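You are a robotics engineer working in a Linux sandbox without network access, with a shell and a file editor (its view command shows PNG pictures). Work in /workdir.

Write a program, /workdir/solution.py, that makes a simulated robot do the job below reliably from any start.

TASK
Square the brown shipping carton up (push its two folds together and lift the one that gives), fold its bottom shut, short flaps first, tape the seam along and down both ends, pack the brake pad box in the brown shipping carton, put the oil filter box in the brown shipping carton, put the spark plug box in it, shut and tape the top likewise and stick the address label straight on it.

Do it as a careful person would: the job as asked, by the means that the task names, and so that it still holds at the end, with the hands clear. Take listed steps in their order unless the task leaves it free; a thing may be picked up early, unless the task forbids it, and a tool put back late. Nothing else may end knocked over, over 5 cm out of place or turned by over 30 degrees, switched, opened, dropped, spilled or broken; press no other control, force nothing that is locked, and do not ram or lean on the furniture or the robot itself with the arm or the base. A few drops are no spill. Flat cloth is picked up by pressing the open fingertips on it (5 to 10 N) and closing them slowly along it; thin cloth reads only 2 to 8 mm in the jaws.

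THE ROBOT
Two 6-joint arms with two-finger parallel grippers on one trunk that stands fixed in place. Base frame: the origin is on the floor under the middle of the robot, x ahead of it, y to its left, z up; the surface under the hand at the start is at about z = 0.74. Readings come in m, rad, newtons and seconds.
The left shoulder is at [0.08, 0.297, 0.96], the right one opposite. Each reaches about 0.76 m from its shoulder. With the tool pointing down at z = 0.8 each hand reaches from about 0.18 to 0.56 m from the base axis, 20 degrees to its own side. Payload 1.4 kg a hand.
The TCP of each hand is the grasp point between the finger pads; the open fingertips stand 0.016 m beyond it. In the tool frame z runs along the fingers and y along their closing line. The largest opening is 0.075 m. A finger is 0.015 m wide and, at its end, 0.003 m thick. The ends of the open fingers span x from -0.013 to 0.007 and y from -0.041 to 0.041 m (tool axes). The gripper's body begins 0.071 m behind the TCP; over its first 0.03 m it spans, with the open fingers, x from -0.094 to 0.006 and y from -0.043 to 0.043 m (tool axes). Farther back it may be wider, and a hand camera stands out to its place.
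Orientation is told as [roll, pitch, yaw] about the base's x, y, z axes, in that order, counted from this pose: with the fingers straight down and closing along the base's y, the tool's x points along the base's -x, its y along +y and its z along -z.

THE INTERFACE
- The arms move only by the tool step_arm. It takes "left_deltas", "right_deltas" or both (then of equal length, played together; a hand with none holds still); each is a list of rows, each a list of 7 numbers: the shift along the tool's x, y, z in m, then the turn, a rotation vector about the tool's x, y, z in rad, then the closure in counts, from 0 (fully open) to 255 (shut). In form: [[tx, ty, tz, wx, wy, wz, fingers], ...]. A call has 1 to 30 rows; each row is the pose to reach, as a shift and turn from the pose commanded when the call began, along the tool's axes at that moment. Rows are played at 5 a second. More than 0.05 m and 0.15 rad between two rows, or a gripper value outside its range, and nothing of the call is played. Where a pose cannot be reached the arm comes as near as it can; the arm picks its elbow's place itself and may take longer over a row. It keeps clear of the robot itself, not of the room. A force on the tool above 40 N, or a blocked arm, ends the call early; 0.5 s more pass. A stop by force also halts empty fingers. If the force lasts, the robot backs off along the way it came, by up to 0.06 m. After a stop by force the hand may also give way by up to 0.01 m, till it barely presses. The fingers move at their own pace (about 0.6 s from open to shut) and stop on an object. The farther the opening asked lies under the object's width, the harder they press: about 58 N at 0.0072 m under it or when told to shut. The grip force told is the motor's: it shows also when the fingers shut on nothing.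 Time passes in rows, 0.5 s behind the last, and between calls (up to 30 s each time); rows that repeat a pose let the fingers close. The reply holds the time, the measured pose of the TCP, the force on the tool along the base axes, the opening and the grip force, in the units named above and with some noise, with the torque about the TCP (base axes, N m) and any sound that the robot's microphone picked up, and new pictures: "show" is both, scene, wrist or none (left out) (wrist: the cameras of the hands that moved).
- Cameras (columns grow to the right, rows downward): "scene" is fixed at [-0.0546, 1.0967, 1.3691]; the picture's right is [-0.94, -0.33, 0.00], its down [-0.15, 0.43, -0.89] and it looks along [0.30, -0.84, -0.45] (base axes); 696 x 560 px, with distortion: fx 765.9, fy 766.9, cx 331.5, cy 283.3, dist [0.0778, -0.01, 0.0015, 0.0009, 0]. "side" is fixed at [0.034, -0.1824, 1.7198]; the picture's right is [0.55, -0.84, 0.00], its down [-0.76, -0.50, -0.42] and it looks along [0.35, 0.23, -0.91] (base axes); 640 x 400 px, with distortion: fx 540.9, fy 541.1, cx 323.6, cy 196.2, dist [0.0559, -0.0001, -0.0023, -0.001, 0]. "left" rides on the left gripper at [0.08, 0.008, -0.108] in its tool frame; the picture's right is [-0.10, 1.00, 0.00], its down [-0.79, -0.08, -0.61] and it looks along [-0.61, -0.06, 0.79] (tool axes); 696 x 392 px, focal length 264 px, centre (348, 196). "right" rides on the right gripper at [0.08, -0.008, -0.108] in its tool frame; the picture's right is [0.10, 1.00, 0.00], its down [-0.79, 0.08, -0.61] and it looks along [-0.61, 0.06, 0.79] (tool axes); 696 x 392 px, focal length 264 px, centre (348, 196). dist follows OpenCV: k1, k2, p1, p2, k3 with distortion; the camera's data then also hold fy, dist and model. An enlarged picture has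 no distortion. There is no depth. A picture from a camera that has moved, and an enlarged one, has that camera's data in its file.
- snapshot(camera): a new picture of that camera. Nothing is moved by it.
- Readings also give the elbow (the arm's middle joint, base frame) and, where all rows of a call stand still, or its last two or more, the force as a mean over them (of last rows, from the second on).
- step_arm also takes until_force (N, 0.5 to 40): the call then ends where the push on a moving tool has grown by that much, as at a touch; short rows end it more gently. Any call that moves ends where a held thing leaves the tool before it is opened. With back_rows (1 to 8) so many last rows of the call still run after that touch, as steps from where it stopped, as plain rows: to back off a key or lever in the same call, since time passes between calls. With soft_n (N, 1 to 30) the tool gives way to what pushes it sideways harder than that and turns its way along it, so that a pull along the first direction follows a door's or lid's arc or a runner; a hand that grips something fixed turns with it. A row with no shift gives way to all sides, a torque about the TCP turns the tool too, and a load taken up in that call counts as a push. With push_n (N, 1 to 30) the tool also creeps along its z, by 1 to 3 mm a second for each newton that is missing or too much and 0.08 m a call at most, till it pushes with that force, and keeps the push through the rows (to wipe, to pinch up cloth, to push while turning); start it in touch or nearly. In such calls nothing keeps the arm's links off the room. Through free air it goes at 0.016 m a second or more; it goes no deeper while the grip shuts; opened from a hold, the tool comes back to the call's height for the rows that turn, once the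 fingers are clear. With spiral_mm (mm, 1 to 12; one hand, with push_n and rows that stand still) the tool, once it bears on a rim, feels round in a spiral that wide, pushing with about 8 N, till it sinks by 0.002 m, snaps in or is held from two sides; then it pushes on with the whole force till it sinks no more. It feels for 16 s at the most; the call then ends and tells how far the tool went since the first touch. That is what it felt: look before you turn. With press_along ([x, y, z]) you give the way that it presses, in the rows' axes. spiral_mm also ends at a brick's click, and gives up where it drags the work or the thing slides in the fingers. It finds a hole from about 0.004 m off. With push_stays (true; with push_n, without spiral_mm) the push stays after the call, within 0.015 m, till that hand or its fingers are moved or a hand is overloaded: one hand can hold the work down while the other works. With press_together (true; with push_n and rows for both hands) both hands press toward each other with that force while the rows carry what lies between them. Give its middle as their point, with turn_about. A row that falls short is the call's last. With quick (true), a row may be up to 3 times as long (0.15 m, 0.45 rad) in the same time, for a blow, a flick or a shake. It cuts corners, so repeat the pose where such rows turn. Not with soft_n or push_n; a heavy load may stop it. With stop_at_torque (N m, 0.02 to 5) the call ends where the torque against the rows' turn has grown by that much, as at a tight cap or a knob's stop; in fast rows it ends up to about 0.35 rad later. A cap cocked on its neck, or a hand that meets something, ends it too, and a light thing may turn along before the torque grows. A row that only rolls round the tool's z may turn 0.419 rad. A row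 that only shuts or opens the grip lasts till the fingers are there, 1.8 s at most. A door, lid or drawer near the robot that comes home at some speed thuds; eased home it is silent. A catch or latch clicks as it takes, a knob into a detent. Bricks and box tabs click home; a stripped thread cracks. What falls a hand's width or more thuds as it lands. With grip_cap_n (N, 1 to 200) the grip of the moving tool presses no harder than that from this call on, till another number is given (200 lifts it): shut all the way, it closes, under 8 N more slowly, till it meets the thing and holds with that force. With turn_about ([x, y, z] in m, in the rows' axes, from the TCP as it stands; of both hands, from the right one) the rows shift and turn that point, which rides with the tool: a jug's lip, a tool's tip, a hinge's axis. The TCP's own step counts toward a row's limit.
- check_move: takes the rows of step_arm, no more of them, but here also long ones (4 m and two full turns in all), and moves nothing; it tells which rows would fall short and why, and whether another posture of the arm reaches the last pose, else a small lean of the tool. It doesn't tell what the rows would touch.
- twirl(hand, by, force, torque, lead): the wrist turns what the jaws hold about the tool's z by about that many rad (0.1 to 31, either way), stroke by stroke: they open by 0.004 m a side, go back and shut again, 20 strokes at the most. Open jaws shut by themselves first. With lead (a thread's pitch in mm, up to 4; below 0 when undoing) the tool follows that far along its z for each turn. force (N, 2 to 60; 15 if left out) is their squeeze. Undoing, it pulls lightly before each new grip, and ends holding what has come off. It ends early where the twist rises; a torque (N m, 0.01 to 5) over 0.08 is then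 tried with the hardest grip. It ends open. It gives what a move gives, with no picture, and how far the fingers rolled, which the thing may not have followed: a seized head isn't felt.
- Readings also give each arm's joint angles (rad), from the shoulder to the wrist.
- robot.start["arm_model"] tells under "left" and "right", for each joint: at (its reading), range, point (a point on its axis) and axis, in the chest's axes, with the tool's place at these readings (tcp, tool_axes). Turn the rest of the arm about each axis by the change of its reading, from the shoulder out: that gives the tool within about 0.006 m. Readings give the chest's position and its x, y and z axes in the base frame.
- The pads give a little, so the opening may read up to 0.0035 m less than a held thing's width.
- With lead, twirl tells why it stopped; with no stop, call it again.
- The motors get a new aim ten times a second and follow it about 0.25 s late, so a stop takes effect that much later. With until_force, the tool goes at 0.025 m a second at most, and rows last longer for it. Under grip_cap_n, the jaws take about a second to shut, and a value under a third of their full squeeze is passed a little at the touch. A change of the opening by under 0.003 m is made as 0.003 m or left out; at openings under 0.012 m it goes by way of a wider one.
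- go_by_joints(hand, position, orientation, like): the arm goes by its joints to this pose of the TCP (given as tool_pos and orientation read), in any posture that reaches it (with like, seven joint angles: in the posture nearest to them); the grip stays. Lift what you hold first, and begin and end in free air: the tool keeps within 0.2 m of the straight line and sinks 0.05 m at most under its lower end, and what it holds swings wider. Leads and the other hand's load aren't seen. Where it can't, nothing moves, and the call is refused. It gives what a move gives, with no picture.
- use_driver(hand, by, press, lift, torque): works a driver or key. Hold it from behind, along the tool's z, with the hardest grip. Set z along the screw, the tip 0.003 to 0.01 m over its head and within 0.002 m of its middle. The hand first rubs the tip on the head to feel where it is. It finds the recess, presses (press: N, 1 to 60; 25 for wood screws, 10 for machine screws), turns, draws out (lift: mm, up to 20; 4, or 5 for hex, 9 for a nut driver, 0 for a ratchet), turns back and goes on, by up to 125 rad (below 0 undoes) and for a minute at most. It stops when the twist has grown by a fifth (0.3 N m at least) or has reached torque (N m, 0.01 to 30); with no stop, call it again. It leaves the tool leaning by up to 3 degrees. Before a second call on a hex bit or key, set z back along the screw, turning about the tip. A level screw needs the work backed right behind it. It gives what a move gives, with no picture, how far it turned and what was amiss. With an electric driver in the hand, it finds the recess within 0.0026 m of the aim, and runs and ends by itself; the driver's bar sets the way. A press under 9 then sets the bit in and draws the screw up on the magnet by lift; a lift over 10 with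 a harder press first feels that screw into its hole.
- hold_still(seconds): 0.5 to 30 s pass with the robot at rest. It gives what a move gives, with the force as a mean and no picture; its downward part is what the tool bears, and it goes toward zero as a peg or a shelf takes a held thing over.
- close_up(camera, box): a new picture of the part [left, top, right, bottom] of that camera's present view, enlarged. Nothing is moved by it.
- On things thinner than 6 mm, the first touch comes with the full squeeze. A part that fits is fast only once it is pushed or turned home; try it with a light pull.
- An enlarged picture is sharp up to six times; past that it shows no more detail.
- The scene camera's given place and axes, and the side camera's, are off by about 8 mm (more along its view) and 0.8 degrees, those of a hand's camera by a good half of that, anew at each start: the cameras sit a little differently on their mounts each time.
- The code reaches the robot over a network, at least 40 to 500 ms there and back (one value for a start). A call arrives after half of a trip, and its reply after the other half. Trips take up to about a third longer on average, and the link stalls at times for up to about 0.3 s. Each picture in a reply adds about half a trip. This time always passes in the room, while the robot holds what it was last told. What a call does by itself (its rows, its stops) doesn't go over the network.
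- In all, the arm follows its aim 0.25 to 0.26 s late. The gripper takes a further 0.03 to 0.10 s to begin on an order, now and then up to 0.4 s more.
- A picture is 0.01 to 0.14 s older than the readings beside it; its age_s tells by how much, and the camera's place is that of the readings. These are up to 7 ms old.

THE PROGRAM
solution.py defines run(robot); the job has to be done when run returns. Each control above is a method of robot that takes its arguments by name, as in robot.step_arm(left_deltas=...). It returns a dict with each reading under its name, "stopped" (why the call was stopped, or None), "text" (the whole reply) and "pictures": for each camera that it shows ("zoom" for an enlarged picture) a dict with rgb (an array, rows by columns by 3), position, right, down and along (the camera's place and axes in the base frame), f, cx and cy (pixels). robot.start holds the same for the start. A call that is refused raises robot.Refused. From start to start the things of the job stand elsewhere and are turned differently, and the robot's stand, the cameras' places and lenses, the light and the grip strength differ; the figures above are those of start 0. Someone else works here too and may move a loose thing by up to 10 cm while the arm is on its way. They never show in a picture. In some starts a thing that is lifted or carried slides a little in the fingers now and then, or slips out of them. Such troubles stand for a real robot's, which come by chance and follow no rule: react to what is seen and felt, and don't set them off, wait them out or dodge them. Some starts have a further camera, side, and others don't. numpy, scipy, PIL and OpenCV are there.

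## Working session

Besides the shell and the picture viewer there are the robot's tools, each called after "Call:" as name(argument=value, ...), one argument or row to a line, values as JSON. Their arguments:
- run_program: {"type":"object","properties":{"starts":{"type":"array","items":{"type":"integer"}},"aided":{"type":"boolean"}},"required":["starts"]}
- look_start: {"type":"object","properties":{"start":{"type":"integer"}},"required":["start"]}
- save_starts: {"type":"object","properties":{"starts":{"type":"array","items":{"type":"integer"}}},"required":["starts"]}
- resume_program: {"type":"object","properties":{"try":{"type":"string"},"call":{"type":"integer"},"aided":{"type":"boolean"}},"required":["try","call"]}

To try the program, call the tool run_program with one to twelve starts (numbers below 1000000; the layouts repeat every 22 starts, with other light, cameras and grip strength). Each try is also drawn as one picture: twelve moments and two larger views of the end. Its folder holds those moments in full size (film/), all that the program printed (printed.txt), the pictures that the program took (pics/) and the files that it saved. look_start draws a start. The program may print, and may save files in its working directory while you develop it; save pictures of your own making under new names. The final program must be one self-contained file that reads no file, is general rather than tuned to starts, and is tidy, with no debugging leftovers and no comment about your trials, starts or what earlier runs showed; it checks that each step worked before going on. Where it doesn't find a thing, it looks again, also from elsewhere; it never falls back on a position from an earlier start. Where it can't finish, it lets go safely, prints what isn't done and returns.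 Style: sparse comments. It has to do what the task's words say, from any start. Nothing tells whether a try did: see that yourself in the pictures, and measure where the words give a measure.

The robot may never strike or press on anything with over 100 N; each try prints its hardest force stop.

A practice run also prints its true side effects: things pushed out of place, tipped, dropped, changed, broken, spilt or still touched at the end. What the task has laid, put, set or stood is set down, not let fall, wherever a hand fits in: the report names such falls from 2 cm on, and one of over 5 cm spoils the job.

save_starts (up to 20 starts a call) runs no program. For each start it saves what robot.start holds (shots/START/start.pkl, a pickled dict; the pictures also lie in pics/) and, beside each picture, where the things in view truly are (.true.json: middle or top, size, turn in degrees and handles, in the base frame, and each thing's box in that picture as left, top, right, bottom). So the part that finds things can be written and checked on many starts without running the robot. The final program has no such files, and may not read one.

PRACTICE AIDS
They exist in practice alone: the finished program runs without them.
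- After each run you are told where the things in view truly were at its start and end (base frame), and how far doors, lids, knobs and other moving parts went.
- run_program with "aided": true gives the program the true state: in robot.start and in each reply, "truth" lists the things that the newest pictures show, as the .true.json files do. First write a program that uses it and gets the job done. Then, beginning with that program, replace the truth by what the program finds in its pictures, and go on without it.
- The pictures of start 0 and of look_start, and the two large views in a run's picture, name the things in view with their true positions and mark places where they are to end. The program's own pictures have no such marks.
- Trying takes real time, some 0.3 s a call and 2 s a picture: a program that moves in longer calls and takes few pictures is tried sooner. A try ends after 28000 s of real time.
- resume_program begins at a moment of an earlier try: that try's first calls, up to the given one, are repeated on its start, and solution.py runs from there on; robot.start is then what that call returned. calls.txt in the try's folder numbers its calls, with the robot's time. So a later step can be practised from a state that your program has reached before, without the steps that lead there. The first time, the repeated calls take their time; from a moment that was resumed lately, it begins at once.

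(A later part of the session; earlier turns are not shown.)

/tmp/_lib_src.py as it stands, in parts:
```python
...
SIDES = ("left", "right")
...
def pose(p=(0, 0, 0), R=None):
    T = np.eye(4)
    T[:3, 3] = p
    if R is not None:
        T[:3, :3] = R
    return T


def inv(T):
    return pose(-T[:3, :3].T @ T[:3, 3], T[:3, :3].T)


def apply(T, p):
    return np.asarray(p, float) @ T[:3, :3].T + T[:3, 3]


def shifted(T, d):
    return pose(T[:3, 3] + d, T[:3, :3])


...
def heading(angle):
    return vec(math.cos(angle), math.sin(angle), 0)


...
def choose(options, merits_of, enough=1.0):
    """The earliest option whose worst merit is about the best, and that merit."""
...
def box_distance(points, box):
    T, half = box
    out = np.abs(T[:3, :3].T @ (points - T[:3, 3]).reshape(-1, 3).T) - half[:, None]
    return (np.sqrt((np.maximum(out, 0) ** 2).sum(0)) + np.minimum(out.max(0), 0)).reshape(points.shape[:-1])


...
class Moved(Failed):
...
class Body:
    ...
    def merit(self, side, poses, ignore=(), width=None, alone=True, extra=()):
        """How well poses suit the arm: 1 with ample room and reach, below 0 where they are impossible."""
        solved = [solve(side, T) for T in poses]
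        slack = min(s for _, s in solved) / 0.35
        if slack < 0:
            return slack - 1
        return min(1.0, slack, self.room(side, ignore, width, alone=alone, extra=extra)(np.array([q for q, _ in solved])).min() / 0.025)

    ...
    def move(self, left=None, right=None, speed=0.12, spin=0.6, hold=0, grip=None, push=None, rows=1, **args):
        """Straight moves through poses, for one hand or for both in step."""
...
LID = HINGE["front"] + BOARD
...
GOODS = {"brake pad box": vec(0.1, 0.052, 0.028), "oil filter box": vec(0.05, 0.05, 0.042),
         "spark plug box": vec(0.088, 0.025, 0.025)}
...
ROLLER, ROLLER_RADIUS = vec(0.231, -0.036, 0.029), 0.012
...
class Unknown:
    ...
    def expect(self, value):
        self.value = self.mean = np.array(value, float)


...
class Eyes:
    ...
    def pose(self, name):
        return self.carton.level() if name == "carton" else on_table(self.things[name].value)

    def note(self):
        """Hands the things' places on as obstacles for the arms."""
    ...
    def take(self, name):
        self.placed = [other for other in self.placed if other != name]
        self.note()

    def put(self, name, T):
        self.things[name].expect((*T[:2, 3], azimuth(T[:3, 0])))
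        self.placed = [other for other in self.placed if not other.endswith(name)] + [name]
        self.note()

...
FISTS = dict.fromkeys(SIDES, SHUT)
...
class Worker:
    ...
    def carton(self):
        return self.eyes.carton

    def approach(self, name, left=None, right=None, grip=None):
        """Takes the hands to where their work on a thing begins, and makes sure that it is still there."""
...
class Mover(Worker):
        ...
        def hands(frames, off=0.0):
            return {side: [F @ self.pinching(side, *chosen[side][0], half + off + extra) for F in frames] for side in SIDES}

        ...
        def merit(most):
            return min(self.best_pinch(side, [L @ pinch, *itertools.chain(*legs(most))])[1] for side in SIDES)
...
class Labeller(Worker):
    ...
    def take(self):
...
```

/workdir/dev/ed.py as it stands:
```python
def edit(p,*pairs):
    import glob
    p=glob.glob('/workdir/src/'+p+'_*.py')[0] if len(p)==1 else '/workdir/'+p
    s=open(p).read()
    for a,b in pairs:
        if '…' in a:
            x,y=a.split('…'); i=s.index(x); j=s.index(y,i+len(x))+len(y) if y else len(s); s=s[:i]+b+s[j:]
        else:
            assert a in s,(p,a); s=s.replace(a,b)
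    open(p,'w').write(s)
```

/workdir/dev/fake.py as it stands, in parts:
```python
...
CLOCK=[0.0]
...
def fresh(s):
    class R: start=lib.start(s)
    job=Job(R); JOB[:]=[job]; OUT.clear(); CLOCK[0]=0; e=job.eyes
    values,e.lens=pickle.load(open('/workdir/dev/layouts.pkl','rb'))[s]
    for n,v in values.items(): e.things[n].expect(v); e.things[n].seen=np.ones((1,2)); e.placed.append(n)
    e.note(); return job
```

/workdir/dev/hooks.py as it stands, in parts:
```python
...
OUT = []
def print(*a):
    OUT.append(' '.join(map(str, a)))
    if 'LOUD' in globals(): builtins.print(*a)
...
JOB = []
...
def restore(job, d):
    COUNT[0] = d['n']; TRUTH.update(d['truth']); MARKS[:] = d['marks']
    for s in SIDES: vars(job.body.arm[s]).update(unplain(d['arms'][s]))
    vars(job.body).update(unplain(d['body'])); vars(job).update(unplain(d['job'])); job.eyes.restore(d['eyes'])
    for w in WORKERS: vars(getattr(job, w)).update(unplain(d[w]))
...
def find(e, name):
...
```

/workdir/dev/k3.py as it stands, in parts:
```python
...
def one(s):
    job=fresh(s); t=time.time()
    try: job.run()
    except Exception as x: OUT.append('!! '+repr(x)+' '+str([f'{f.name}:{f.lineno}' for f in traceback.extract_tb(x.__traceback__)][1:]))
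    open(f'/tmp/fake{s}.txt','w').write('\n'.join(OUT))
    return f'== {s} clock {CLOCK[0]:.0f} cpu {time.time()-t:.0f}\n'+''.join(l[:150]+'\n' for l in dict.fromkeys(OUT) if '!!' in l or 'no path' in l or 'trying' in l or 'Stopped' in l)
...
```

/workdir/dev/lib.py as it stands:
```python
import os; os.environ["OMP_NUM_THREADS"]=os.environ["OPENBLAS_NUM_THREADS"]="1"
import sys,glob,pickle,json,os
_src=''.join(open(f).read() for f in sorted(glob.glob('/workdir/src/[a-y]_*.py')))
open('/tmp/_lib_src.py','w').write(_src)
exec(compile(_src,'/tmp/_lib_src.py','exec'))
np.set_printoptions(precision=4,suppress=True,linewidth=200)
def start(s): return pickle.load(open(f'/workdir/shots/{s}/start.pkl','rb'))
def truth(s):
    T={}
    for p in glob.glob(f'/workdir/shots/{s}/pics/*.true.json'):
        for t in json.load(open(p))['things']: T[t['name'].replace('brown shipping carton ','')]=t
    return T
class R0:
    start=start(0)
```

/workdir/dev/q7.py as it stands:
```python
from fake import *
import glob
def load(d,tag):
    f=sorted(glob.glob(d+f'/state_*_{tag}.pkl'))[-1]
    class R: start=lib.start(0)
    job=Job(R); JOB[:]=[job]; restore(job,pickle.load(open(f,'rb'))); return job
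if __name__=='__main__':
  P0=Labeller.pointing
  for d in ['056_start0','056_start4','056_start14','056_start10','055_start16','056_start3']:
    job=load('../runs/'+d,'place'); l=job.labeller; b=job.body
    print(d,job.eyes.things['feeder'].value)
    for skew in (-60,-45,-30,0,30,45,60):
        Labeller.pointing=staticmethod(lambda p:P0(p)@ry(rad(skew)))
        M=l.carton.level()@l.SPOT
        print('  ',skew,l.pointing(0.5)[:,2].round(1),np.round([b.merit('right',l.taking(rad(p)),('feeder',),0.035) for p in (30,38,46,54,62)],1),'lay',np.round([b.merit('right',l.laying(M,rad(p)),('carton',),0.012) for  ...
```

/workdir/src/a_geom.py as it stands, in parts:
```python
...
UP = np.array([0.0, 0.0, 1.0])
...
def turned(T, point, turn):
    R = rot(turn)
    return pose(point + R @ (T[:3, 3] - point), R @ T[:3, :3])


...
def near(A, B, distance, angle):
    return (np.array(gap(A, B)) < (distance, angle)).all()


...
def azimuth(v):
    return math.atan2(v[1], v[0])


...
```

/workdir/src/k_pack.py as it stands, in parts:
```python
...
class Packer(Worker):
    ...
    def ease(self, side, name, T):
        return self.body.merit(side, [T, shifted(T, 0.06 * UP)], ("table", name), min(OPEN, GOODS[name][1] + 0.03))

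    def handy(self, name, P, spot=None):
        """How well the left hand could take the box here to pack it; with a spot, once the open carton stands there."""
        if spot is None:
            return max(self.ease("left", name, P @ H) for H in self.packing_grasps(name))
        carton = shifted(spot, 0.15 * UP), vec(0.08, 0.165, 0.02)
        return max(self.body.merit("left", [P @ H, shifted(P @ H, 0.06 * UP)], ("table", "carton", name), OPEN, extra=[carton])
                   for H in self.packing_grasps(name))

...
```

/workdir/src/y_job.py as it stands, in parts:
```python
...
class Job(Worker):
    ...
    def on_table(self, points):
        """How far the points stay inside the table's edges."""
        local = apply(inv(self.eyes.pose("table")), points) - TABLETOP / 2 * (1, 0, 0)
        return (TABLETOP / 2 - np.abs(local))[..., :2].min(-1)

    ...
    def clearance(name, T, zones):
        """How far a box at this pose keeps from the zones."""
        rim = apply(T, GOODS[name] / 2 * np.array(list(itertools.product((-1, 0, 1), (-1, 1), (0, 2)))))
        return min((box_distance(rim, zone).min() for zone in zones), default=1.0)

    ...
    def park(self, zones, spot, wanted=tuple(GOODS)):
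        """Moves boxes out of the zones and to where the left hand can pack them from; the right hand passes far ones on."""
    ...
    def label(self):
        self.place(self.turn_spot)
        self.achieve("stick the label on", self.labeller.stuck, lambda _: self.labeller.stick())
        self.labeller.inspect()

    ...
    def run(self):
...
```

```bash
cd /workdir/dev && cat > k6.py <<'E'
"""Monte Carlo: someone moves a box at packing time."""
from q7 import *
RUNS=sorted(d for d in glob.glob('../runs/062_*') if glob.glob(d+'/state_*_spread.pkl'))
def setup(k):
    rng=np.random.default_rng(k); d=RUNS[k%len(RUNS)]; job=load(d,'spread'); e=job.eyes; OUT.clear()
    names=list(GOODS); i=rng.integers(3); name=names[i]
    for n in names[:i]: e.take(n)
    P0=e.pose(name)
    while True:
        P=shifted(P0,rng.uniform(0.05,0.1)*heading(rng.uniform(0,6.283)))
        rim=apply(P,GOODS[name]/2*np.array(list(itertools.product(np.linspace(-1,1,9),np.linspace(-1,1,5),(1,)))))
        if min(box_distance(rim,b).min() for n,b in job.body.boxes.items() if n not in (name,'table'))>0.006 and job.on_table(rim).min()>0.0: break
    e.put(name,P); return job,d,name,P
def one(k):
    job,d,name,P=setup(k); t=time.time(); h=job.packer.handy(name,P); r='ok'
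    near_=min((Job.clearance(name,P,[b]),n) for n,b in job.body.boxes.items() if n not in (name,'table'))
    try: job.park([],None,[name])
    except Failed as x: r='FAIL '+str(x)
    n=sum(l.startswith(('shift','nudge')) for l in OUT)
    if n or r!='ok': return f'{k} {d[12:]} {name[:5]} {P[:2,3].round(2)} handy {h:.2f} near {near_[1]} {near_[0]:.3f} moves {n} {r} {time.time()-t:.0f}s '+' | '.join(l[:60] for l in dict.fromkeys(OUT) if '!!' in l or 'no path' in l)[:150]+'\n'
    return ''
if __name__=='__main__':
    from multiprocessing import Pool
    print(''.join(Pool(2).map(one,eval(sys.argv[1]),1)))
E
time python3 k6.py "range(120)"
```

```text
2 start19 spark [0.59 0.19] handy -1.30 near carton front 0.072 moves 1 ok 1s 
5 start51 spark [0.48 0.29] handy 0.03 near carton left 0.114 moves 1 ok 2s 
6 start53 oil f [0.57 0.42] handy 0.09 near spark plug box 0.083 moves 1 ok 2s 
7 start55 spark [0.61 0.15] handy -1.16 near carton front 0.055 moves 1 ok 1s 
8 start57 spark [0.33 0.39] handy 0.14 near platform 0.128 moves 1 ok 2s 
9 start58 oil f [0.23 0.41] handy 0.12 near platform 0.045 moves 1 ok 4s 
10 start64 spark [0.59 0.2 ] handy -1.23 near carton front 0.110 moves 1 ok 2s 
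13 start19 spark [0.6  0.16] handy -1.74 near carton front 0.080 moves 1 ok 1s 
15 start4 spark [0.21 0.45] handy -0.88 near platform 0.055 moves 1 ok 3s 
20 start58 spark [0.58 0.43] handy -1.11 near carton left 0.269 moves 1 ok 3s 
23 start18 brake [0.37 0.46] handy 0.19 near spark plug box 0.023 moves 1 ok 2s 
25 start24 oil f [0.51 0.52] handy -1.10 near spark plug box 0.089 moves 1 ok 2s 
29 start55 spark [0.52 0.23] handy -0.26 near carton left 0.077 moves 1 ok 1s 
35 start19 brake [0.48 0.25] handy 0.19 near oil filter box 0.013 moves 1 ok 1s 
37 start4 brake [0.45 0.48] handy -1.63 near oil filter box 0.051 moves 1 ok 2s 
40 start55 oil f [0.58 0.34] handy -1.10 near spark plug box 0.053 moves 1 ok 2s 
52 start57 spark [0.32 0.29] handy -0.11 near platform 0.122 moves 1 ok 2s 
57 start19 brake [0.45 0.22] handy 0.19 near carton left 0.037 moves 1 ok 1s 
65 start64 brake [0.43 0.35] handy -0.10 near oil filter box 0.017 moves 1 ok 1s 
74 start57 brake [0.46 0.4 ] handy -1.13 near oil filter box 0.051 moves 1 ok 1s 
81 start4 brake [0.43 0.42] handy -0.16 near oil filter box 0.014 moves 1 ok 2s 
82 start51 spark [0.59 0.39] handy 0.17 near carton left 0.242 moves 1 ok 2s 
98 start64 oil f [0.58 0.42] handy -1.20 near spark plug box 0.097 moves 1 ok 2s 
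101 start19 brake [0.42 0.21] handy -0.01 near carton left 0.034 moves 1 ok 1s 
106 start55 oil f [0.57 0.36] handy -1.01 near spark plug box 0.066 moves 1 ok 2s 
112 start19 brake [0.44 0.19] handy -0.73 near carton left 0.012 moves 0 FAIL could not bring the goods to hand 15s 

real	0m38.395s
user	1m1.522s
sys	0m0.297s
```

```bash
cd /workdir/dev && cat > /tmp/e1.py <<'E'
from ed import edit
edit('y',
('    @staticmethod\n    def clearance(…default=1.0)\n\n',''),
('self.clearance(name, P, zones)','self.packer.clearance(name, P, zones)'),
('self.clearance(name, eyes.pose(name), zones)','packer.clearance(name, eyes.pose(name), zones)'),
('            beside = [name…< 0.04]\n',''),
('["left"], beside)','["left"], packer.beside(*names))'))
edit('k',
('    def packing_grasps(self, name):','''    @staticmethod
    def clearance(name, T, zones):
        """How far a box at this pose keeps from the zones."""
        rim = apply(T, GOODS[name] / 2 * np.array(list(itertools.product((-1, 0, 1), (-1, 1), (0, 2)))))
        return min((box_distance(rim, zone).min() for zone in zones), default=1.0)

    def beside(self, *names):
        return [other for other in GOODS if other in self.eyes.placed and other not in names
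                and self.clearance(other, self.eyes.pose(other), [self.body.boxes[name] for name in names]) < 0.04]

    def packing_grasps(self, name):'''),
('''        T = self.eyes.pose(name) @ askew
''','''        for other in self.beside(name):
            self.eyes.find(other)
            self.eyes.note()
        T = self.eyes.pose(name) @ askew
        if self.ease(side, name, T) < 0:
            raise Moved(f"the {name} cannot be taken as planned")
'''))
E
PYTHONPATH=. python3 /tmp/e1.py; grep -n "MARK\|trying\|moved\|STOP\|BAD" ../runs/062_start53/out.txt | tail -32 | cut -c1-170; cat ../src/j_tape.py
```

```text
164:MARK 15_place 385 t 543.2
175:MARK 16_turn 406 t 571.0
186:MARK 17_turn 425 t 598.0
191:MARK 18_spread 441 t 625.3
201:MARK 19_pack 474 t 674.6
210:MARK 20_pack 506 t 726.2
219:MARK 21_pack 539 t 771.7
228:MARK 22_fold 559 t 802.4
237:MARK 23_place 577 t 825.5
238:MARK 24_place 577 t 825.5
251:MARK 25_fold 602 t 861.1
252:MARK 26_place 602 t 861.1
264:MARK 27_fold 627 t 893.3
265:MARK 28_move 627 t 893.3
266:MARK 29_place 627 t 893.3
270:  STOP 656 stopped in row 6 (right hand): the held thing left the tool; the commanded pose is now the
271:trying to tape the seam: stopped in row 6 (right hand): the held thing left the tool; the commanded pose is now the measured one
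279:MARK 30_move 697 t 983.0
280:MARK 31_place 697 t 983.0
326:MARK 32_move 783 t 1119.9
329:trying to tape the seam: the tape does not run all the way
331:MARK 33_move 798 t 1144.7
332:MARK 34_place 798 t 1144.7
378:MARK 35_move 918 t 1322.0
382:MARK 36_tape 928 t 1332.4
387:MARK 37_move 953 t 1363.6
395:trying to place the carton: no free path for the arms
404:trying to place the carton: no free path for the arms
413:trying to place the carton: no free path for the arms
422:trying to place the carton: no free path for the arms
431:trying to place the carton: no free path for the arms
435:MARK 38_move 1012 t 1446.2


# ---------------------------------------------------------------- taping

class Taper(Worker):
    GRASP = pose((0.035, 0, 0.024), down(math.pi, rad(-10)))
    HOLD = tip_at(vec(0, 0.07, LID), down(rad(-90), rad(38)))
    ANCHORS = [tip_at(vec(0.05, along, LID), leaning(down(rad(spin)), heading(rad(way)), rad(lean)))
               for along in (0.02, 0.06) for lean in (62, 70) for way in (30, 50) for spin in (-90, -135, -45)]
    # The roller's way: along the seam, over the lid, the handle's lean in degrees, and the push ahead and down.
    NEAR_END = [(-0.119, -0.047, 0, 0, 0), (-0.119, -0.047, 0, 5.5, 0), (-0.119, -0.02, 0, 5, -1), (-0.119, -0.002, 2, 3, -1),
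                (-0.117, 0.016, 5, 1.5, -0.5), (-0.1, 0.015, 10, 1, 0)]
    NEAR_HALF = [(-0.097, 0.012, 12, 1, 5), (-0.07, 0.012, 15, 1, 6), (-0.04, 0.012, 15, 1, 8), (-0.01, 0.012, 15, 1, 9)]
    FAR_HALF = [(0.02, 0.012, 22, 1, 7), (0.048, 0.012, 30, 1, 7), (0.074, 0.012, 38, 1, 7), (0.089, 0.012, 42, 1, 6)]
    FAR_END = [(0.105, 0.012, 42, 1, 1), (0.124, 0.008, 42, 0.5, 0), (0.121, -0.008, 42, -3, 0.5), (0.121, -0.028, 42, -5, 1),
               (0.121, -0.047, 42, -5, 1)]
    CUT = [(0.143, -0.045, 42, 0, 0), (0.16, -0.02, 35, 0.5, 0), (0.19, 0.02, 25, 1, 0), (0.21, 0.04, 20, 1, 0)]
    home = None

    @staticmethod
    def gun_at(L, along, height, tilt, across=0.0):
        """The gun upright over the seam, with its roller here and its handle leaning ahead by the tilt."""
        R = axes(vec(-1, 0, 0), x=vec(0, -math.sin(rad(tilt)), -math.cos(rad(tilt))))
        return L @ pose(vec(across, along, LID + height), R) @ pose(-ROLLER)

    def seize(self, H):
        body, eyes = self.body, self.eyes
        self.approach("gun", right=shifted(eyes.pose("gun") @ H, 0.06 * UP), grip={"right": 0.06})
        T = eyes.pose("gun") @ H
        self.straddle("right", "gun", shifted(T, 0.008 * UP))
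        body.move(right=T, speed=0.04)
        if not 0.012 < body.grip("right", SHUT) < 0.03:
            body.grip("right", 0.06)
            raise Failed("the jaws missed the tape gun's handle")
        self.home = eyes.pose("gun") if self.home is None else self.home
        eyes.take("gun")
        self.taken = H
        self.hold(H)
        body.move(right=shifted(T, 0.03 * UP), speed=0.05, hold=1)

    def hold(self, H):
        arm, self.H = self.body.right, H
        arm.load, arm.carried = "gun", np.c_[apply(inv(H), GUN_BALLS[:, :3]), GUN_BALLS[:, 3]]
        arm.weight, arm.weight_at, arm.push_at = GUN_WEIGHT, apply(inv(H), (0.12, 0.015, 0.029)), apply(inv(H), ROLLER)

    def lay(self, G):
        """Lays the gun down, by a low way if it is low already; if it has pivoted in the jaws, the table levels it."""
        body, arm, T = self.body, self.body.right, G @ self.taken
        low = [blend(arm.aim, shifted(T, 0.03 * UP), t) for t in np.linspace(0, 1, 9)]
        if arm.aim[2, 3] < T[2, 3] + 0.04 and body.merit("right", low, ("table",), alone=False) > 0.2:
            body.move(right=low[-1], speed=0.08, spin=0.4)
        else:
            with contextlib.suppress(Failed):
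                self.hold(self.eyes.gun_in_hand(self.H))
            droop = TABLE - (apply(T, arm.carried[:, :3])[:, 2] - arm.carried[:, 3]).min()
            body.go(right=eased("right", shifted(T, (0.045 + max(0, droop)) * UP)), settle=False)
        body.move(right=shifted(T, 0.02 * UP), speed=0.05, hold=1)
        body.settle("right")
        body.move(right=shifted(T, 0.002 * UP), speed=0.03, hold=1)
        body.right.let_go()
        self.eyes.put("gun", G)
        body.move(right=T, hold=1, rows=2)
        body.grip("right", 0.06)
        body.move(right=eased("right", shifted(T, 0.07 * UP)))
        self.eyes.look("gun")

    def shift_gun(self, goal):
        """Moves the gun over the table; if it is in the hand already, it only goes back to where it lay."""
        G = self.eyes.pose("gun")
        if self.body.right.load:
            return self.lay(G)
        options = [pose((0.03, 0, 0.024), down(0, rad(p))) for p in (30, 15, 45, 0)]
        H, merit = self.body.best("right", options, lambda H: [shifted(F @ H, z * UP) for F in (G, goal) for z in (0, 0.07)], ignore=("gun", "table"))
        print('shift gun', merit)  # dev
        self.seize(H)
        self.lay(goal)

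    def hold_flaps(self, L):
        body, T = self.body, L @ self.HOLD
        self.approach("carton", left=shifted(T, 0.09 * UP), grip={"left": OPEN})
        body.move(left=shifted(T, 0.055 * UP), speed=0.08, hold=1)
        body.settle("left")
        body.move(left=shifted(T, 0.035 * UP), speed=0.05)
        body.move(left=T, push={"left": -10 * UP}, speed=0.04, hold=1)
        body.move(push={"left": -12 * UP}, grip={"left": 0.034}, rows=3, hold=2)
        if body.left.miss(UP) > 0.008 or body.left.miss(L[:3, 0]) > 0.013:
            raise Failed("the long flaps are not held down")
        self.carton.fold(90, *HINGE)
        self.eyes.loosen()
        self.eyes.note()
        self.check('held')

    def roll(self, L, way, held=True):
        """Leads the roller along the way; a left hand that holds the carton bears against its push."""
        body, ahead = self.body, L[:3, 1]
        for along, height, tilt, forward, downward in way:
            push = {"right": forward * ahead - downward * UP}
            if held:
                push["left"] = -12 * UP - 0.6 * forward * ahead
            body.move(right=self.gun_at(L, along, height, tilt, self.across) @ self.H, push=push, speed=0.04, hold=1, rows=2)
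            self.across -= 0.7 * apply(inv(L) @ body.right.pose @ inv(self.H), ROLLER)[0]
            self.gun_report(f'{along} {height}')

    def best_anchor(self, L, ignore=()):
        """Where the left fingertips can press the carton on the table, clear of the gun's way down the far end."""
        body = self.body
        way = [solve("right", self.gun_at(L, *row[:3]) @ self.H)[0] for row in (self.FAR_END[1], self.FAR_END[-1], self.CUT[-1])]
        Q = np.array([solve("left", L @ A)[0] for A in self.ANCHORS])
        clear = (np.min([body.room("left", ("",), 0, q)(Q)[:, 0] for q in way], 0) - 0.025) / 0.03
        k, merit = body.best("left", np.argsort(-clear, kind="stable")[:14], lambda k: [shifted(L @ self.ANCHORS[k], 0.03 * UP)],
                             lambda k: clear[k], ignore=ignore, width=0)
        return self.ANCHORS[k], merit

    def merits(self, L, ignore):
        body, arm = self.body, self.body.right
        way = [self.gun_at(L, *row[:3]) @ self.GRASP for row in ((-0.15, -0.047, 0), self.NEAR_HALF[0], self.FAR_END[-1], self.CUT[-1])]
        empty = not arm.load
        if empty:
            self.hold(self.GRASP)
        merits = body.merit("right", way, ignore, 0.022), self.best_anchor(L, ignore)[1], body.merit("left", [L @ self.HOLD], ignore)
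        if empty:
            arm.let_go()
        return merits

    def anchor(self, L):
        body = self.body
        A, merit = self.best_anchor(L)
        print('anchor', merit, A[:3, 2])  # dev
        body.go(left=shifted(L @ A, 0.03 * UP), grip={"left": SHUT})
        body.move(left=shifted(L @ A, 0.004 * UP), speed=0.05)
        body.move(push={"left": -12 * UP}, rows=4, hold=1)

    def start_strip(self, L):
        """Rolls up the near end, harder each time until the tape is heard to unwind."""
        body = self.body
        for share in (1, 1.35, 1.7):
            body.move(right=[self.gun_at(L, -0.14, height, 0) @ self.H for height in (0.02, -0.047)[share == 1:]])
            body.settle("right")
            body.heard.clear()
            self.roll(L, np.array(self.NEAR_END) * (1, 1, 1, share, 1))
            if "rip" in body.heard:
                return
        raise Failed("the tape does not stick")

    def tape(self):
        body, eyes = self.body, self.eyes
        self.seize(self.GRASP)
        self.hold_flaps(self.carton.level())
        body.go(right=self.gun_at(self.carton.level(), -0.16, -0.04, 0) @ self.H)
        self.hold(eyes.gun_in_hand(self.H))
        if not near(self.H, self.GRASP, 0.015, 0.17):
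            raise Failed("the tape gun has slid in the jaws")
        eyes.find("carton")
        L, self.across = self.carton.level(), 0.0
        self.start_strip(L)
        self.roll(L, self.NEAR_HALF)
        body.move(left=shifted(body.left.aim, 0.012 * UP), push={"left": STILL}, speed=0.02)
        body.move(left=eased("left", shifted(body.left.aim, 0.04 * UP + 0.07 * L[:3, 1] + 0.03 * L[:3, 0])))
        body.go(left=pose((0.4, 0.45, 1.0), down(0, 0.6)))
        self.roll(L, self.FAR_HALF, held=False)
        self.anchor(L)
        body.heard.clear()
        self.roll(L, self.FAR_END)
        for row in self.CUT:
            self.roll(L, [row])
            if "snap" in body.heard:
                break
        body.move(left=eased("left", shifted(body.left.aim, 0.03 * UP + 0.02 * L[:3, 1])), push=SLACK, speed=0.06)
        body.rest("left")

    def inspect(self):
        """Looks whether tape, which is redder than card, runs along the seam and down both ends."""
        body, L = self.body, self.carton.level()
        goals = {}
        for side in SIDES:
            end = SIGN[side] * L[:3, 1]
            target = apply(L, (0, SIGN[side] * LENGTH / 2, LID - 0.02))
            options = [target + reach * (rz(rad(way)) @ end * math.cos(rad(rise)) + UP * math.sin(rad(rise)))
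                       for way in (0, 30, -30, 55, -55) for reach in (0.22, 0.28) for rise in (35, 50, 20)]
            T, merit = choose([T for point in options for T in self.eyes.lookouts(side, point, target)], lambda T: [body.merit(side, [T], width=OPEN)], 0.8)
            goals[side] = T if merit > 0.1 else REST[side]
        body.go(**goals, grip=dict.fromkeys(SIDES, OPEN), settle=False)
        self.eyes.look()
        way = [(sign * (LENGTH / 2 + BOARD), LID - 0.02) for sign in (-1, 1)] + [(along, LID) for along in np.linspace(-0.09, 0.09, 5)]
        points = [[(across, *spot) for across in (-0.008, 0, 0.008, -0.05, -0.042, 0.042, 0.05)] for spot in way]
        red = self.eyes.colours(apply(self.carton.level(), points))[..., 0]
        redder = (np.ma.median(red[..., :3], -1) - np.ma.median(red[..., 3:], -1)).max(0)
        print('redder', (100 * redder).round())  # dev
        if redder.filled(1).min() < 0.04:
            raise Failed("the tape does not run all the way")
```

```bash
cd /workdir && sed -n '266,395p' runs/062_start53/out.txt | cut -c1-190 | sed 's/th=[0-9]* //; s/turn=-90 //'
```

```text
MARK 29_place 627 t 893.3
see 56 #633 gun 0.68 3 2 0 0s
see 57 #650 carton 0.86 0 0 0 0 0 1 1 -2 0 0 0 0 0 1s
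#655 held le=[3 1 2] re=[-1  1  0]: ft=90 bt=90 lt=90 rt=90 c=[444 -50 792] yaw=54 tilt=-0 FL=[-2  3 18] FR=[ 0  0 -8]
  STOP 656 stopped in row 6 (right hand): the held thing left the tool; the commanded pose is now the
trying to tape the seam: stopped in row 6 (right hand): the held thing left the tool; the commanded pose is now the measured one
see 58 #664 carton 0.78 0 0 0 0 0 -1 -1 -2 0 0 0 0 0 1s
see 58 #664 gun 0.75 4 1 1 1s
see 59 #668 gun 0.73 4 0 1 1s
shift gun 1.0
see 60 #677 gun 0.61 4 0 1 1s
see 61 #693 gun 0.62 4 1 1 1s
see 62 #697 carton 0.82 0 0 0 0 0 -1 0 -2 0 0 0 0 0 1s
MARK 30_move 697 t 983.0
MARK 31_place 697 t 983.0
see 63 #703 gun 0.70 3 2 1 1s
see 64 #715 carton 0.85 -1 0 0 0 0 0 -1 -2 0 0 0 0 0 1s
#720 held le=[3 3 3] re=[-1  1 -4]: ft=90 bt=90 lt=90 rt=90 c=[444 -51 792] yaw=54 tilt=0 FL=[-3  2 18] FR=[ 0 -1 -6]
gun in hand 65 0.42 [ 0.004 -0.001  0.001  0.009 -0.119 -0.009] roller err [-0. -1. -6.]
see 65 #727 carton 0.89 0 1 0 0 0 0 0 0 0 0 0 0 0 1s
#730 -0.119 -0.047 read=[  -6 -122  -47] true=[  -5 -124  -43]: ft=90 bt=90 lt=90 rt=90 c=[444 -51 792] yaw=54 tilt=-0 FL=[-2  3 18] FR=[ 8  0 -4]
  msg 731 heard: rip
#731 -0.119 -0.047 read=[   2 -118  -43] true=[   2 -118  -39]: ft=90 bt=90 lt=90 rt=90 c=[444 -51 792] yaw=54 tilt=-0 FL=[-8  6 18] FR=[-3 -4 -5]
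  msg 732 heard: rip
#732 -0.119 -0.02 read=[   1 -117  -16] true=[   3 -119  -14]: ft=90 bt=90 lt=90 rt=90 c=[444 -51 792] yaw=54 tilt=-0 FL=[-5  3 18] FR=[ 4 -2 -8]
#733 -0.119 -0.002 read=[   5 -105    9] true=[   7 -105   13]: ft=90 bt=90 lt=90 rt=90 c=[444 -51 792] yaw=54 tilt=-0 FL=[-3  3 18] FR=[ 0 -1 -5]
#734 -0.117 0.016 read=[  -2 -100   20] true=[  1 -99  24]: ft=90 bt=90 lt=90 rt=90 c=[444 -51 792] yaw=54 tilt=-0 FL=[-3  3 18] FR=[ 8  0 -3]
#735 -0.1 0.015 read=[ -4 -88  13] true=[ -2 -89  16]: ft=90 bt=90 lt=90 rt=90 c=[444 -51 792] yaw=54 tilt=-0 FL=[-5  3 19] FR=[ 7  1 -3]
  msg 736 heard: rip
#736 -0.097 0.012 read=[ -5 -88  11] true=[ -3 -86  14]: ft=90 bt=90 lt=90 rt=90 c=[445 -51 792] yaw=54 tilt=-0 FL=[-4  3 17] FR=[5 0 2]
  msg 737 heard: rip
#737 -0.07 0.012 read=[  1 -67  11] true=[  4 -65  13]: ft=90 bt=90 lt=90 rt=90 c=[445 -51 792] yaw=54 tilt=-0 FL=[-3  3 17] FR=[6 1 2]
  msg 738 heard: rip
#738 -0.04 0.012 read=[  0 -43  12] true=[  3 -42  13]: ft=90 bt=90 lt=90 rt=90 c=[445 -51 792] yaw=54 tilt=-0 FL=[-3  4 18] FR=[4 1 4]
  msg 739 heard: rip
#739 -0.01 0.012 read=[  2 -16  12] true=[  4 -14  13]: ft=90 bt=90 lt=90 rt=90 c=[445 -51 792] yaw=54 tilt=-0 FL=[-3  3 18] FR=[ 4 -1  5]
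  msg 745 heard: rip
#745 0.02 0.012 read=[ 1 21 13] true=[ 4 21 13]: ft=90 bt=90 lt=90 rt=90 c=[445 -51 792] yaw=54 tilt=-0 FL=[4 3 2] FR=[4 1 2]
  msg 746 heard: rip
#746 0.048 0.012 read=[ 0 51 13] true=[ 3 53 12]: ft=90 bt=90 lt=90 rt=90 c=[445 -51 792] yaw=54 tilt=-0 FL=[3 4 2] FR=[2 0 4]
  msg 747 heard: rip
#747 0.074 0.012 read=[ 6 72 12] true=[ 9 71 12]: ft=90 bt=90 lt=90 rt=90 c=[445 -51 792] yaw=54 tilt=-0 FL=[4 3 3] FR=[ 0 -1  4]
  msg 748 heard: rip
#748 0.089 0.012 read=[ 3 89 12] true=[ 7 91 10]: ft=90 bt=90 lt=90 rt=90 c=[445 -51 792] yaw=54 tilt=-0 FL=[3 4 2] FR=[ 0 -1  4]
anchor 1.0 [-0.8138 -0.4698 -0.342 ]
#754 0.105 0.012 read=[  2 107  10] true=[  8 109  12]: ft=90 bt=90 lt=90 rt=90 c=[445 -51 792] yaw=54 tilt=-0 FL=[-3  0 14] FR=[ 0 -5 -5]
#755 0.124 0.008 read=[  0 119  13] true=[  6 122  13]: ft=90 bt=90 lt=90 rt=90 c=[445 -51 792] yaw=54 tilt=-0 FL=[-3  1 14] FR=[-1 -6 -4]
#756 0.121 -0.008 read=[-8 88 10] true=[-4 89 10]: ft=90 bt=90 lt=90 rt=90 c=[445 -51 792] yaw=54 tilt=-0 FL=[ 3 -1 15] FR=[0 0 1]
  msg 757 heard: rip
#757 0.121 -0.028 read=[-9 63  9] true=[-5 64 10]: ft=90 bt=90 lt=90 rt=90 c=[445 -51 792] yaw=54 tilt=-0 FL=[ 1 -2 13] FR=[-3  1  3]
  msg 758 heard: rip
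#758 0.121 -0.047 read=[-2 52  8] true=[ 0 53  8]: ft=90 bt=90 lt=90 rt=90 c=[445 -51 792] yaw=54 tilt=-0 FL=[ 1 -3 14] FR=[-2  1  6]
  msg 759 heard: rip
#759 0.143 -0.045 read=[ 24 103   9] true=[ 27 101  11]: ft=90 bt=90 lt=90 rt=90 c=[445 -51 792] yaw=54 tilt=-0 FL=[-2  0 14] FR=[ 1 -6  4]
#760 0.16 -0.02 read=[ 12 159  -4] true=[ 17 161  -3]: ft=90 bt=90 lt=90 rt=90 c=[445 -51 792] yaw=54 tilt=-0 FL=[-3 -1 14] FR=[ 1  4 -5]
  msg 761 heard: snap
#761 0.19 0.02 read=[ -1 195  28] true=[  6 201  29]: ft=90 bt=90 lt=90 rt=90 c=[445 -51 792] yaw=54 tilt=-0 FL=[-2  0 13] FR=[-1  1 -7]
gun in hand 66 0.44 [ 0.001  0.001  0.    -0.     0.013 -0.014] roller err [  1. -14.  -2.]
see 67 #779 gun 0.71 4 2 1 0s
see 68 #783 carton 0.88 -1 1 0 0 0 0 0 0 0 0 0 0 0 1s
MARK 32_move 783 t 1119.9
see 69 #790 carton 0.83 -1 0 0 0 0 0 0 0 0 0 0 0 0 2s
redder [9.0 1.0 21.0 20.0 21.0 22.0 18.0]
trying to tape the seam: the tape does not run all the way
see 70 #798 carton 0.80 0 0 0 0 0 2 2 0 0 0 0 0 0 2s
MARK 33_move 798 t 1144.7
MARK 34_place 798 t 1144.7
see 71 #806 gun 0.71 3 2 1 1s
see 72 #820 carton 0.87 -1 0 0 0 0 2 1 0 0 0 0 0 0 1s
#826 held le=[0 2 4] re=[-3  0 -4]: ft=90 bt=90 lt=90 rt=90 c=[454 -62 792] yaw=55 tilt=0 FL=[-3  4 19] FR=[ 0  1 -7]
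gun in hand 73 0.51 [ 0.001 -0.     0.     0.005 -0.005 -0.012] roller err [ 0. -1. -4.]
see 73 #835 carton 0.84 0 1 0 0 0 0 0 0 0 0 0 0 0 1s
#838 -0.119 -0.047 read=[  -4 -118  -50] true=[  -4 -120  -47]: ft=90 bt=90 lt=90 rt=90 c=[454 -62 792] yaw=55 tilt=0 FL=[-4  3 18] FR=[ 8  0 -5]
  msg 839 heard: rip
#839 -0.119 -0.047 read=[   2 -116  -48] true=[  -2 -118  -44]: ft=90 bt=90 lt=90 rt=90 c=[454 -62 792] yaw=55 tilt=0 FL=[-6  5 19] FR=[ 0 -3 -4]
  msg 840 heard: rip
#840 -0.119 -0.02 read=[   4 -116  -19] true=[   3 -119  -17]: ft=90 bt=90 lt=90 rt=90 c=[454 -62 792] yaw=55 tilt=0 FL=[-4  3 20] FR=[ 4 -3 -7]
#841 -0.119 -0.002 read=[   5 -108    7] true=[   4 -110   11]: ft=90 bt=90 lt=90 rt=90 c=[454 -62 792] yaw=55 tilt=0 FL=[-4  3 18] FR=[ 2 -2 -6]
#842 -0.117 0.016 read=[ -7 -92  13] true=[ -7 -92  17]: ft=90 bt=90 lt=90 rt=90 c=[454 -62 792] yaw=55 tilt=0 FL=[-3  2 20] FR=[ 7 -1 -3]
#843 -0.1 0.015 read=[ -3 -83  10] true=[ -5 -84  14]: ft=90 bt=90 lt=90 rt=90 c=[454 -62 792] yaw=55 tilt=0 FL=[-3  2 18] FR=[ 8  0 -2]
  msg 844 heard: rip
#844 -0.097 0.012 read=[  0 -85  11] true=[ -1 -84  14]: ft=90 bt=90 lt=90 rt=90 c=[454 -62 792] yaw=55 tilt=0 FL=[-2  2 18] FR=[5 1 4]
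  msg 845 heard: rip
#845 -0.07 0.012 read=[  1 -63  11] true=[  0 -64  14]: ft=90 bt=90 lt=90 rt=90 c=[454 -62 792] yaw=55 tilt=0 FL=[-2  2 18] FR=[5 1 3]
  msg 846 heard: rip
#846 -0.04 0.012 read=[ -1 -36  11] true=[ -1 -38  13]: ft=90 bt=90 lt=90 rt=90 c=[454 -62 792] yaw=55 tilt=0 FL=[-2  2 17] FR=[ 5 -1  3]
  msg 847 heard: rip
#847 -0.01 0.012 read=[  1 -10  12] true=[  0 -10  13]: ft=90 bt=90 lt=90 rt=90 c=[454 -62 792] yaw=55 tilt=0 FL=[-4  2 17] FR=[4 0 5]
  msg 850 heard: rip
  msg 852 heard: rip
#852 0.02 0.012 read=[ 2 26 13] true=[ 2 26 13]: ft=90 bt=90 lt=90 rt=90 c=[454 -62 792] yaw=55 tilt=0 FL=[-4 -1 -2] FR=[4 1 3]
  msg 853 heard: rip
#853 0.048 0.012 read=[ 1 53 12] true=[ 0 53 12]: ft=90 bt=90 lt=90 rt=90 c=[454 -62 792] yaw=55 tilt=0 FL=[-5 -1 -1] FR=[4 2 4]
  msg 854 heard: rip, rip
#854 0.074 0.012 read=[ 3 78 11] true=[ 4 78 11]: ft=90 bt=90 lt=90 rt=90 c=[454 -62 792] yaw=55 tilt=0 FL=[-3 -1 -2] FR=[2 0 4]
#855 0.089 0.012 read=[ 2 94 12] true=[ 1 95 11]: ft=90 bt=90 lt=90 rt=90 c=[454 -62 792] yaw=55 tilt=0 FL=[-3 -1 -2] FR=[1 0 5]
anchor 1.0 [-0.8138 -0.4698 -0.342 ]
  msg 860 heard: rip
#860 0.105 0.012 read=[  2 116   8] true=[  5 115  10]: ft=90 bt=90 lt=90 rt=90 c=[454 -62 792] yaw=55 tilt=0 FL=[-4  1 14] FR=[-1 -5 -5]
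#861 0.124 0.008 read=[ -6 129   1] true=[ -2 130   3]: ft=90 bt=90 lt=90 rt=90 c=[454 -62 792] yaw=55 tilt=0 FL=[-1 -1 14] FR=[-1 -6 -4]
#862 0.121 -0.008 read=[ -7 122 -16] true=[ -5 126 -15]: ft=90 bt=90 lt=90 rt=90 c=[454 -62 792] yaw=55 tilt=0 FL=[ 2 -1 14] FR=[-4  3  0]
  msg 863 heard: rip, snap
#863 0.121 -0.028 read=[ -1 122 -32] true=[  1 125 -32]: ft=90 bt=90 lt=90 rt=90 c=[454 -62 792] yaw=55 tilt=0 FL=[ 2 -2 14] FR=[-6  2  1]
#864 0.121 -0.047 read=[  7 122 -47] true=[  7 127 -47]: ft=90 bt=90 lt=90 rt=90 c=[454 -62 792] yaw=55 tilt=0 FL=[ 3 -2 14] FR=[-6  4  0]
#865 0.143 -0.045 read=[  0 142 -48] true=[  1 144 -48]: ft=90 bt=90 lt=90 rt=90 c=[454 -62 792] yaw=55 tilt=0 FL=[-4  0 14] FR=[-1 -4 -3]
gun in hand 74 0.50 [ 0.001 -0.003 -0.    -0.004  0.004  0.012] roller err [-1. -3. -1.]
see 75 #883 gun 0.74 4 2 1 1s
see 76 #887 carton 0.83 -1 1 0 0 0 0 0 0 0 0 0 0 0 2s
shift gun 1.0
see 77 #896 gun 0.68 4 1 1 1s
see 78 #914 gun 0.64 4 1 1 1s
see 79 #918 carton 0.84 -1 1 0 0 0 0 0 0 0 0 0 0 0 2s
MARK 35_move 918 t 1322.0
see 80 #924 carton 0.66 0 0 0 0 0 0 0 0 0 0 0 0 0 1s
redder [-- 21.0 20.0 21.0 21.0 21.0 21.0]
see 81 #928 carton 0.66 0 0 0 0 0 0 0 0 0 0 0 0 0 2s
MARK 36_tape 928 t 1332.4
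shift gun 1.0
see 82 #934 gun 0.63 4 0 1 1s
see 83 #949 gun 0.61 4 0 1 1s
see 84 #953 carton 0.80 -1 0 0 0 0 0 0 0 0 0 0 0 0 2s
MARK 37_move 953 t 1363.6
{'left': ((34, 15), 0.988), 'right': ((34, 62), np.float64(0.4131860489223406))} 0.105
  no path left 0.3s start platform 0.063 goal platform 0.024 slack 0.40
  no path right 0.3s start gun handle 0.030 goal feeder 0.008 slack 0.14
  no path left 0.4s start left base 0.152 goal platform 0.024 slack 0.40
  no path right 0.4s start gun handle 0.030 goal feeder 0.008 slack 0.14
  no path left 0.3s start left base 0.152 goal platform 0.024 slack 0.40
  no path right 0.3s start right base 0.166 goal feeder 0.008 slack 0.14
trying to place the carton: no free path for the arms
```

```bash
cd /workdir && for t in "0.105 0.012" "0.124 0.008" "0.121 -0.008" "0.121 -0.028"; do echo "$t"; cat runs/06[12]_*/out.txt | grep " $t read" | sed 's/.*read=\[\(.*\)\] true=\[\(.*\)\]: .*/\1 \2/' | python3 -c "
import sys,numpy as np
a=np.array([l.split() for l in sys.stdin],float); print(len(a),'mean',a.mean(0).round(),'min',a.min(0),'max',a.max(0)); print(sorted(a[:,5].astype(int).tolist())[-8:])"; done; cat runs/06[12]_*/out.txt | grep -A1 "snap" | grep read | awk '{print $2,$3}' | sort | uniq -c; cat runs/06[12]_*/out.txt | grep redder | awk '{print $2,$3}' | tr '\n' ' '
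```

```text
0.105 0.012
37 mean [ -1. 118.   2.   1. 124.   3.] min [ -5. 107.  -3.  -5. 109.  -3.] max [  5. 125.  10.  10. 131.  12.]
[5, 6, 6, 6, 8, 8, 10, 12]
0.124 0.008
37 mean [ -3. 131.   0.  -1. 137.   1.] min [ -8. 119.  -8.  -7. 122. -10.] max [  3. 139.  13.   9. 144.  13.]
[4, 4, 4, 6, 7, 8, 10, 13]
0.121 -0.008
37 mean [ -8. 117. -15.  -6. 125. -14.] min [-12.  88. -23. -12.  89. -24.] max [ -3. 123.  10.   1. 128.  10.]
[-12, -11, -10, -8, -8, 0, 2, 10]
0.121 -0.028
37 mean [ -2. 117. -30.  -0. 124. -30.] min [ -9.  63. -39. -11.  64. -39.] max [ 10. 123.   9.  14. 128.  10.]
[-31, -31, -31, -30, -27, -25, 3, 10]
      4 -0.119 -0.02
      4 -0.119 -0.047
     32 0.121 -0.028
      6 0.121 -0.047
      1 0.143 -0.045
      1 0.19 0.02
[-- 21.0 [11.0 18.0 [16.0 22.0 [10.0 20.0 [14.0 24.0 [8.0 21.0 [16.0 24.0 [11.0 0.0 [11.0 21.0 [16.0 18.0 [10.0 17.0 [12.0 25.0 [14.0 24.0 [15.0 22.0 [-- 24.0 [10.0 24.0 [15.0 22.0 [11.0 22.0 [11.0 23.0 [-- 23.0 [10.0 23.0 [12.0 24.0 [9.0 20.0 [11.0 25.0 [14.0 21.0 [11.0 24.0 [-- 23.0 [9.0 1.0 [-- 21.0 [15.0 22.0 [10.0 22.0 [13.0 24.0 [10.0 23.0 [14.0 18.0 [15.0 18.0 [-- 23.0 [9.0 23.0 
```

```bash
cd /workdir/dev && cat > /tmp/e1.py <<'E'
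from ed import edit
edit('j',
('    FAR_END = […(0.121, -0.047, 42, -5, 1)]\n','''    FAR_EDGE = [(0.105, 0.012, 42, 1, 1), (0.124, 0.008, 42, 0.5, 0), (0.128, 0, 42, 0.5, 0), (0.132, -0.008, 42, 0.5, 0)]
    FAR_END = [(0.121, -0.008, 42, -3, 0.5), (0.121, -0.028, 42, -5, 1), (0.121, -0.047, 42, -5, 1)]
'''),
('''            self.across -= 0.7 * apply(inv(L) @ body.right.pose @ inv(self.H), ROLLER)[0]
''','''            self.across -= 0.7 * self.roller(L)[0]
'''),
('    def roll(self, L, way, held=True):','''    def roller(self, L):
        return apply(inv(L) @ self.body.right.pose @ inv(self.H), ROLLER)

    def roll(self, L, way, held=True):'''),
('(self.FAR_END[1], self.FAR_END[-1], self.CUT[-1])','(self.FAR_EDGE[1], self.FAR_END[-1], self.CUT[-1])'),
('''        self.roll(L, self.FAR_END)
''','''        for k, row in enumerate(self.FAR_EDGE):
            if k < 2 or self.roller(L)[2] > LID + 0.003:
                self.roll(L, [row])
        self.roll(L, self.FAR_END)
'''))
edit('h',
('''        self.approach("carton", **{side: T[0] for side, T in hands([L], 0.025).items()}, grip=FISTS)
''','''
        def beside(F, offsets):
            return {side: choose([hands([F], off)[side][0] for off in offsets], lambda T: [body.merit(side, [T], ("carton",), 0)], 0.6)[0]
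                    for side in SIDES}
        self.approach("carton", **beside(L, (0.025, 0.019, 0.013)), grip=FISTS)
'''),
('body.move(**hands([F], 0.03), speed=0.08)','body.move(**beside(F, (0.03, 0.024, 0.018)), speed=0.08)'),
('def place(self, spot):','def place(self, spot, by_sides=False):'),
('(0, -math.pi / 2), (0.014, 0.03))','(0, -math.pi / 2)[::-1 if by_sides else 1], (0.014, 0.03))'))
edit('y',('lambda _: self.mover.place(spot), 5)','lambda failures: self.mover.place(spot, failures in (2, 4)), 6)'))
E
PYTHONPATH=. python3 /tmp/e1.py; cat > /tmp/t1.py <<'E'
from q7 import *
job=Job(R0); JOB[:]=[job]; restore(job,pickle.load(open('../runs/062_start53/state_37_move.pkl','rb'))); OUT.clear()
try: job.label()
except Failed as x: print('F',x)
print('\n'.join(OUT))
E
PYTHONPATH=. python3 /tmp/t1.py
```

```text
Traceback (most recent call last):
  File "/tmp/t1.py", line 1, in <module>
    from q7 import *
  File "/workdir/dev/q7.py", line 1, in <module>
    from fake import *
  File "/workdir/dev/fake.py", line 2, in <module>
    from lib import *
  File "/workdir/dev/lib.py", line 5, in <module>
    exec(compile(_src,'/tmp/_lib_src.py','exec'))
    ~~~~^^^^^^^^^^^^^^^^^^^^^^^^^^^^^^^^^^^^^^^^^
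  File "/tmp/_lib_src.py", line 7, in <module>
    import cv2
ModuleNotFoundError: No module named 'cv2'
```

```bash
cd /workdir/dev && python3 - < /tmp/t1.py; grep -n "FAR_EDGE" ../src/j_tape.py | head -3; grep -n "def beside" ../src/*.py
```

```text
{'left': ((34, 15), 0.988), 'right': ((34, 62), np.float64(0.4131860489223406))} 0.105
MARK place the carton
label seen 0.0 0.0
label 29.999999999999996 0.5
label seen 0.0 0.0
lay 38.0 1.0
press 1.0
label seen 3.635734072022161 0.0
MARK stick the label on
label seen 3.635734072022161 0.0
label seen 3.635734072022161 0.0
label at [-0.0015 -0.0015  0.    ] [0.207 0.147] 0.0
15:    FAR_EDGE = [(0.105, 0.012, 42, 1, 1), (0.124, 0.008, 42, 0.5, 0), (0.128, 0, 42, 0.5, 0), (0.132, -0.008, 42, 0.5, 0)]
110:        way = [solve("right", self.gun_at(L, *row[:3]) @ self.H)[0] for row in (self.FAR_EDGE[1], self.FAR_END[-1], self.CUT[-1])]
166:        for k, row in enumerate(self.FAR_EDGE):
../src/h_move.py:76:        def beside(F, offsets):
../src/k_pack.py:25:    def beside(self, *names):
```

```bash
cd /workdir/dev && cat > /tmp/e1.py <<'E'
from ed import edit
edit('h',
('        def beside(F, offsets):…for side in SIDES}\n','''        def beside(F, *offsets):
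            def worth(side, off):
                return min(0.6, body.merit(side, hands([F], off)[side], ("carton",), 0)) + 15 * off
            return {side: hands([F], max(offsets, key=functools.partial(worth, side)))[side][0] for side in SIDES}
'''),
('beside(L, (0.025, 0.019, 0.013))','beside(L, 0.025, 0.019, 0.013)'),
('beside(F, (0.03, 0.024, 0.018))','beside(F, 0.03, 0.024, 0.018)'))
E
python3 - < /tmp/e1.py; cat > k7.py <<'E'
"""Fake runs with things landing off their aims."""
from fake import *
RNG=[None]; LAST={}
def find(e,n):
    r=RNG[0]; P=e.pose(n)
    if n in LAST and not near(LAST[n],P,0.004,0.03) or (n=='carton' and LAST.get('taped')!=sum(l.startswith('anchor') for l in OUT)):
        sd=0.007 if n=='carton' else 0.004
        D=shifted(turned(np.eye(4),P[:3,3],r.normal(0,0.035)*UP),np.r_[r.normal(0,sd,2),0])
        if n=='carton': e.carton.T=D@e.carton.T; LAST['taped']=sum(l.startswith('anchor') for l in OUT)
        else: T=D@P; e.things[n].expect((*T[:2,3],azimuth(T[:3,0])))
    LAST[n]=e.pose(n); return True
Eyes.find=find
def one(k):
    s=k%22; job=fresh(s); t=time.time(); r=RNG[0]=np.random.default_rng(k); e=job.eyes
    for n in e.placed:
        v=e.things[n].value.copy(); v[:3]+=r.normal(0,1,3)*(0.002,0.002,0.01); e.things[n].expect(v)
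    e.carton=None; e.note()
    LAST.clear(); LAST.update({n:e.pose(n) for n in e.placed},taped=0)
    try: job.run()
    except Exception as x: OUT.append('!! '+repr(x)+' '+str([f'{f.name}:{f.lineno}' for f in traceback.extract_tb(x.__traceback__)][1:]))
    open(f'/tmp/fake{k}.txt','w').write('\n'.join(OUT))
    bad=''.join(l[:150]+'\n' for l in list(dict.fromkeys(l for l in OUT if '!!' in l or 'trying' in l or 'Stopped' in l))[-5:])
    return f'== {k} ({s}) clock {CLOCK[0]:.0f} cpu {time.time()-t:.0f}\n'+bad if bad else ''
from multiprocessing import Pool
print(''.join(Pool(2).map(one,eval(sys.argv[1]),1)))
E
sed -n '/^def turned/,/^def/p' ../src/a_geom.py; time python3 k7.py "range(44)"
```

```text
def turned(T, point, turn):
    R = rot(turn)
    return pose(point + R @ (T[:3, 3] - point), R @ T[:3, :3])


def blend(A, B, t):
== 4 (4) clock 201 cpu 17
trying to turn the carton: the hands cannot reach the carton's sides
Stopped: could not turn the carton. Not done: turn its bottom up, fold the bottom shut, tape the bottom, turn the carton over, pack the goods, fold th
== 26 (4) clock 198 cpu 16
trying to turn the carton: the hands cannot reach the carton's sides
Stopped: could not turn the carton. Not done: turn its bottom up, fold the bottom shut, tape the bottom, turn the carton over, pack the goods, fold th

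real	6m37.516s
user	12m19.878s
sys	0m8.366s
```

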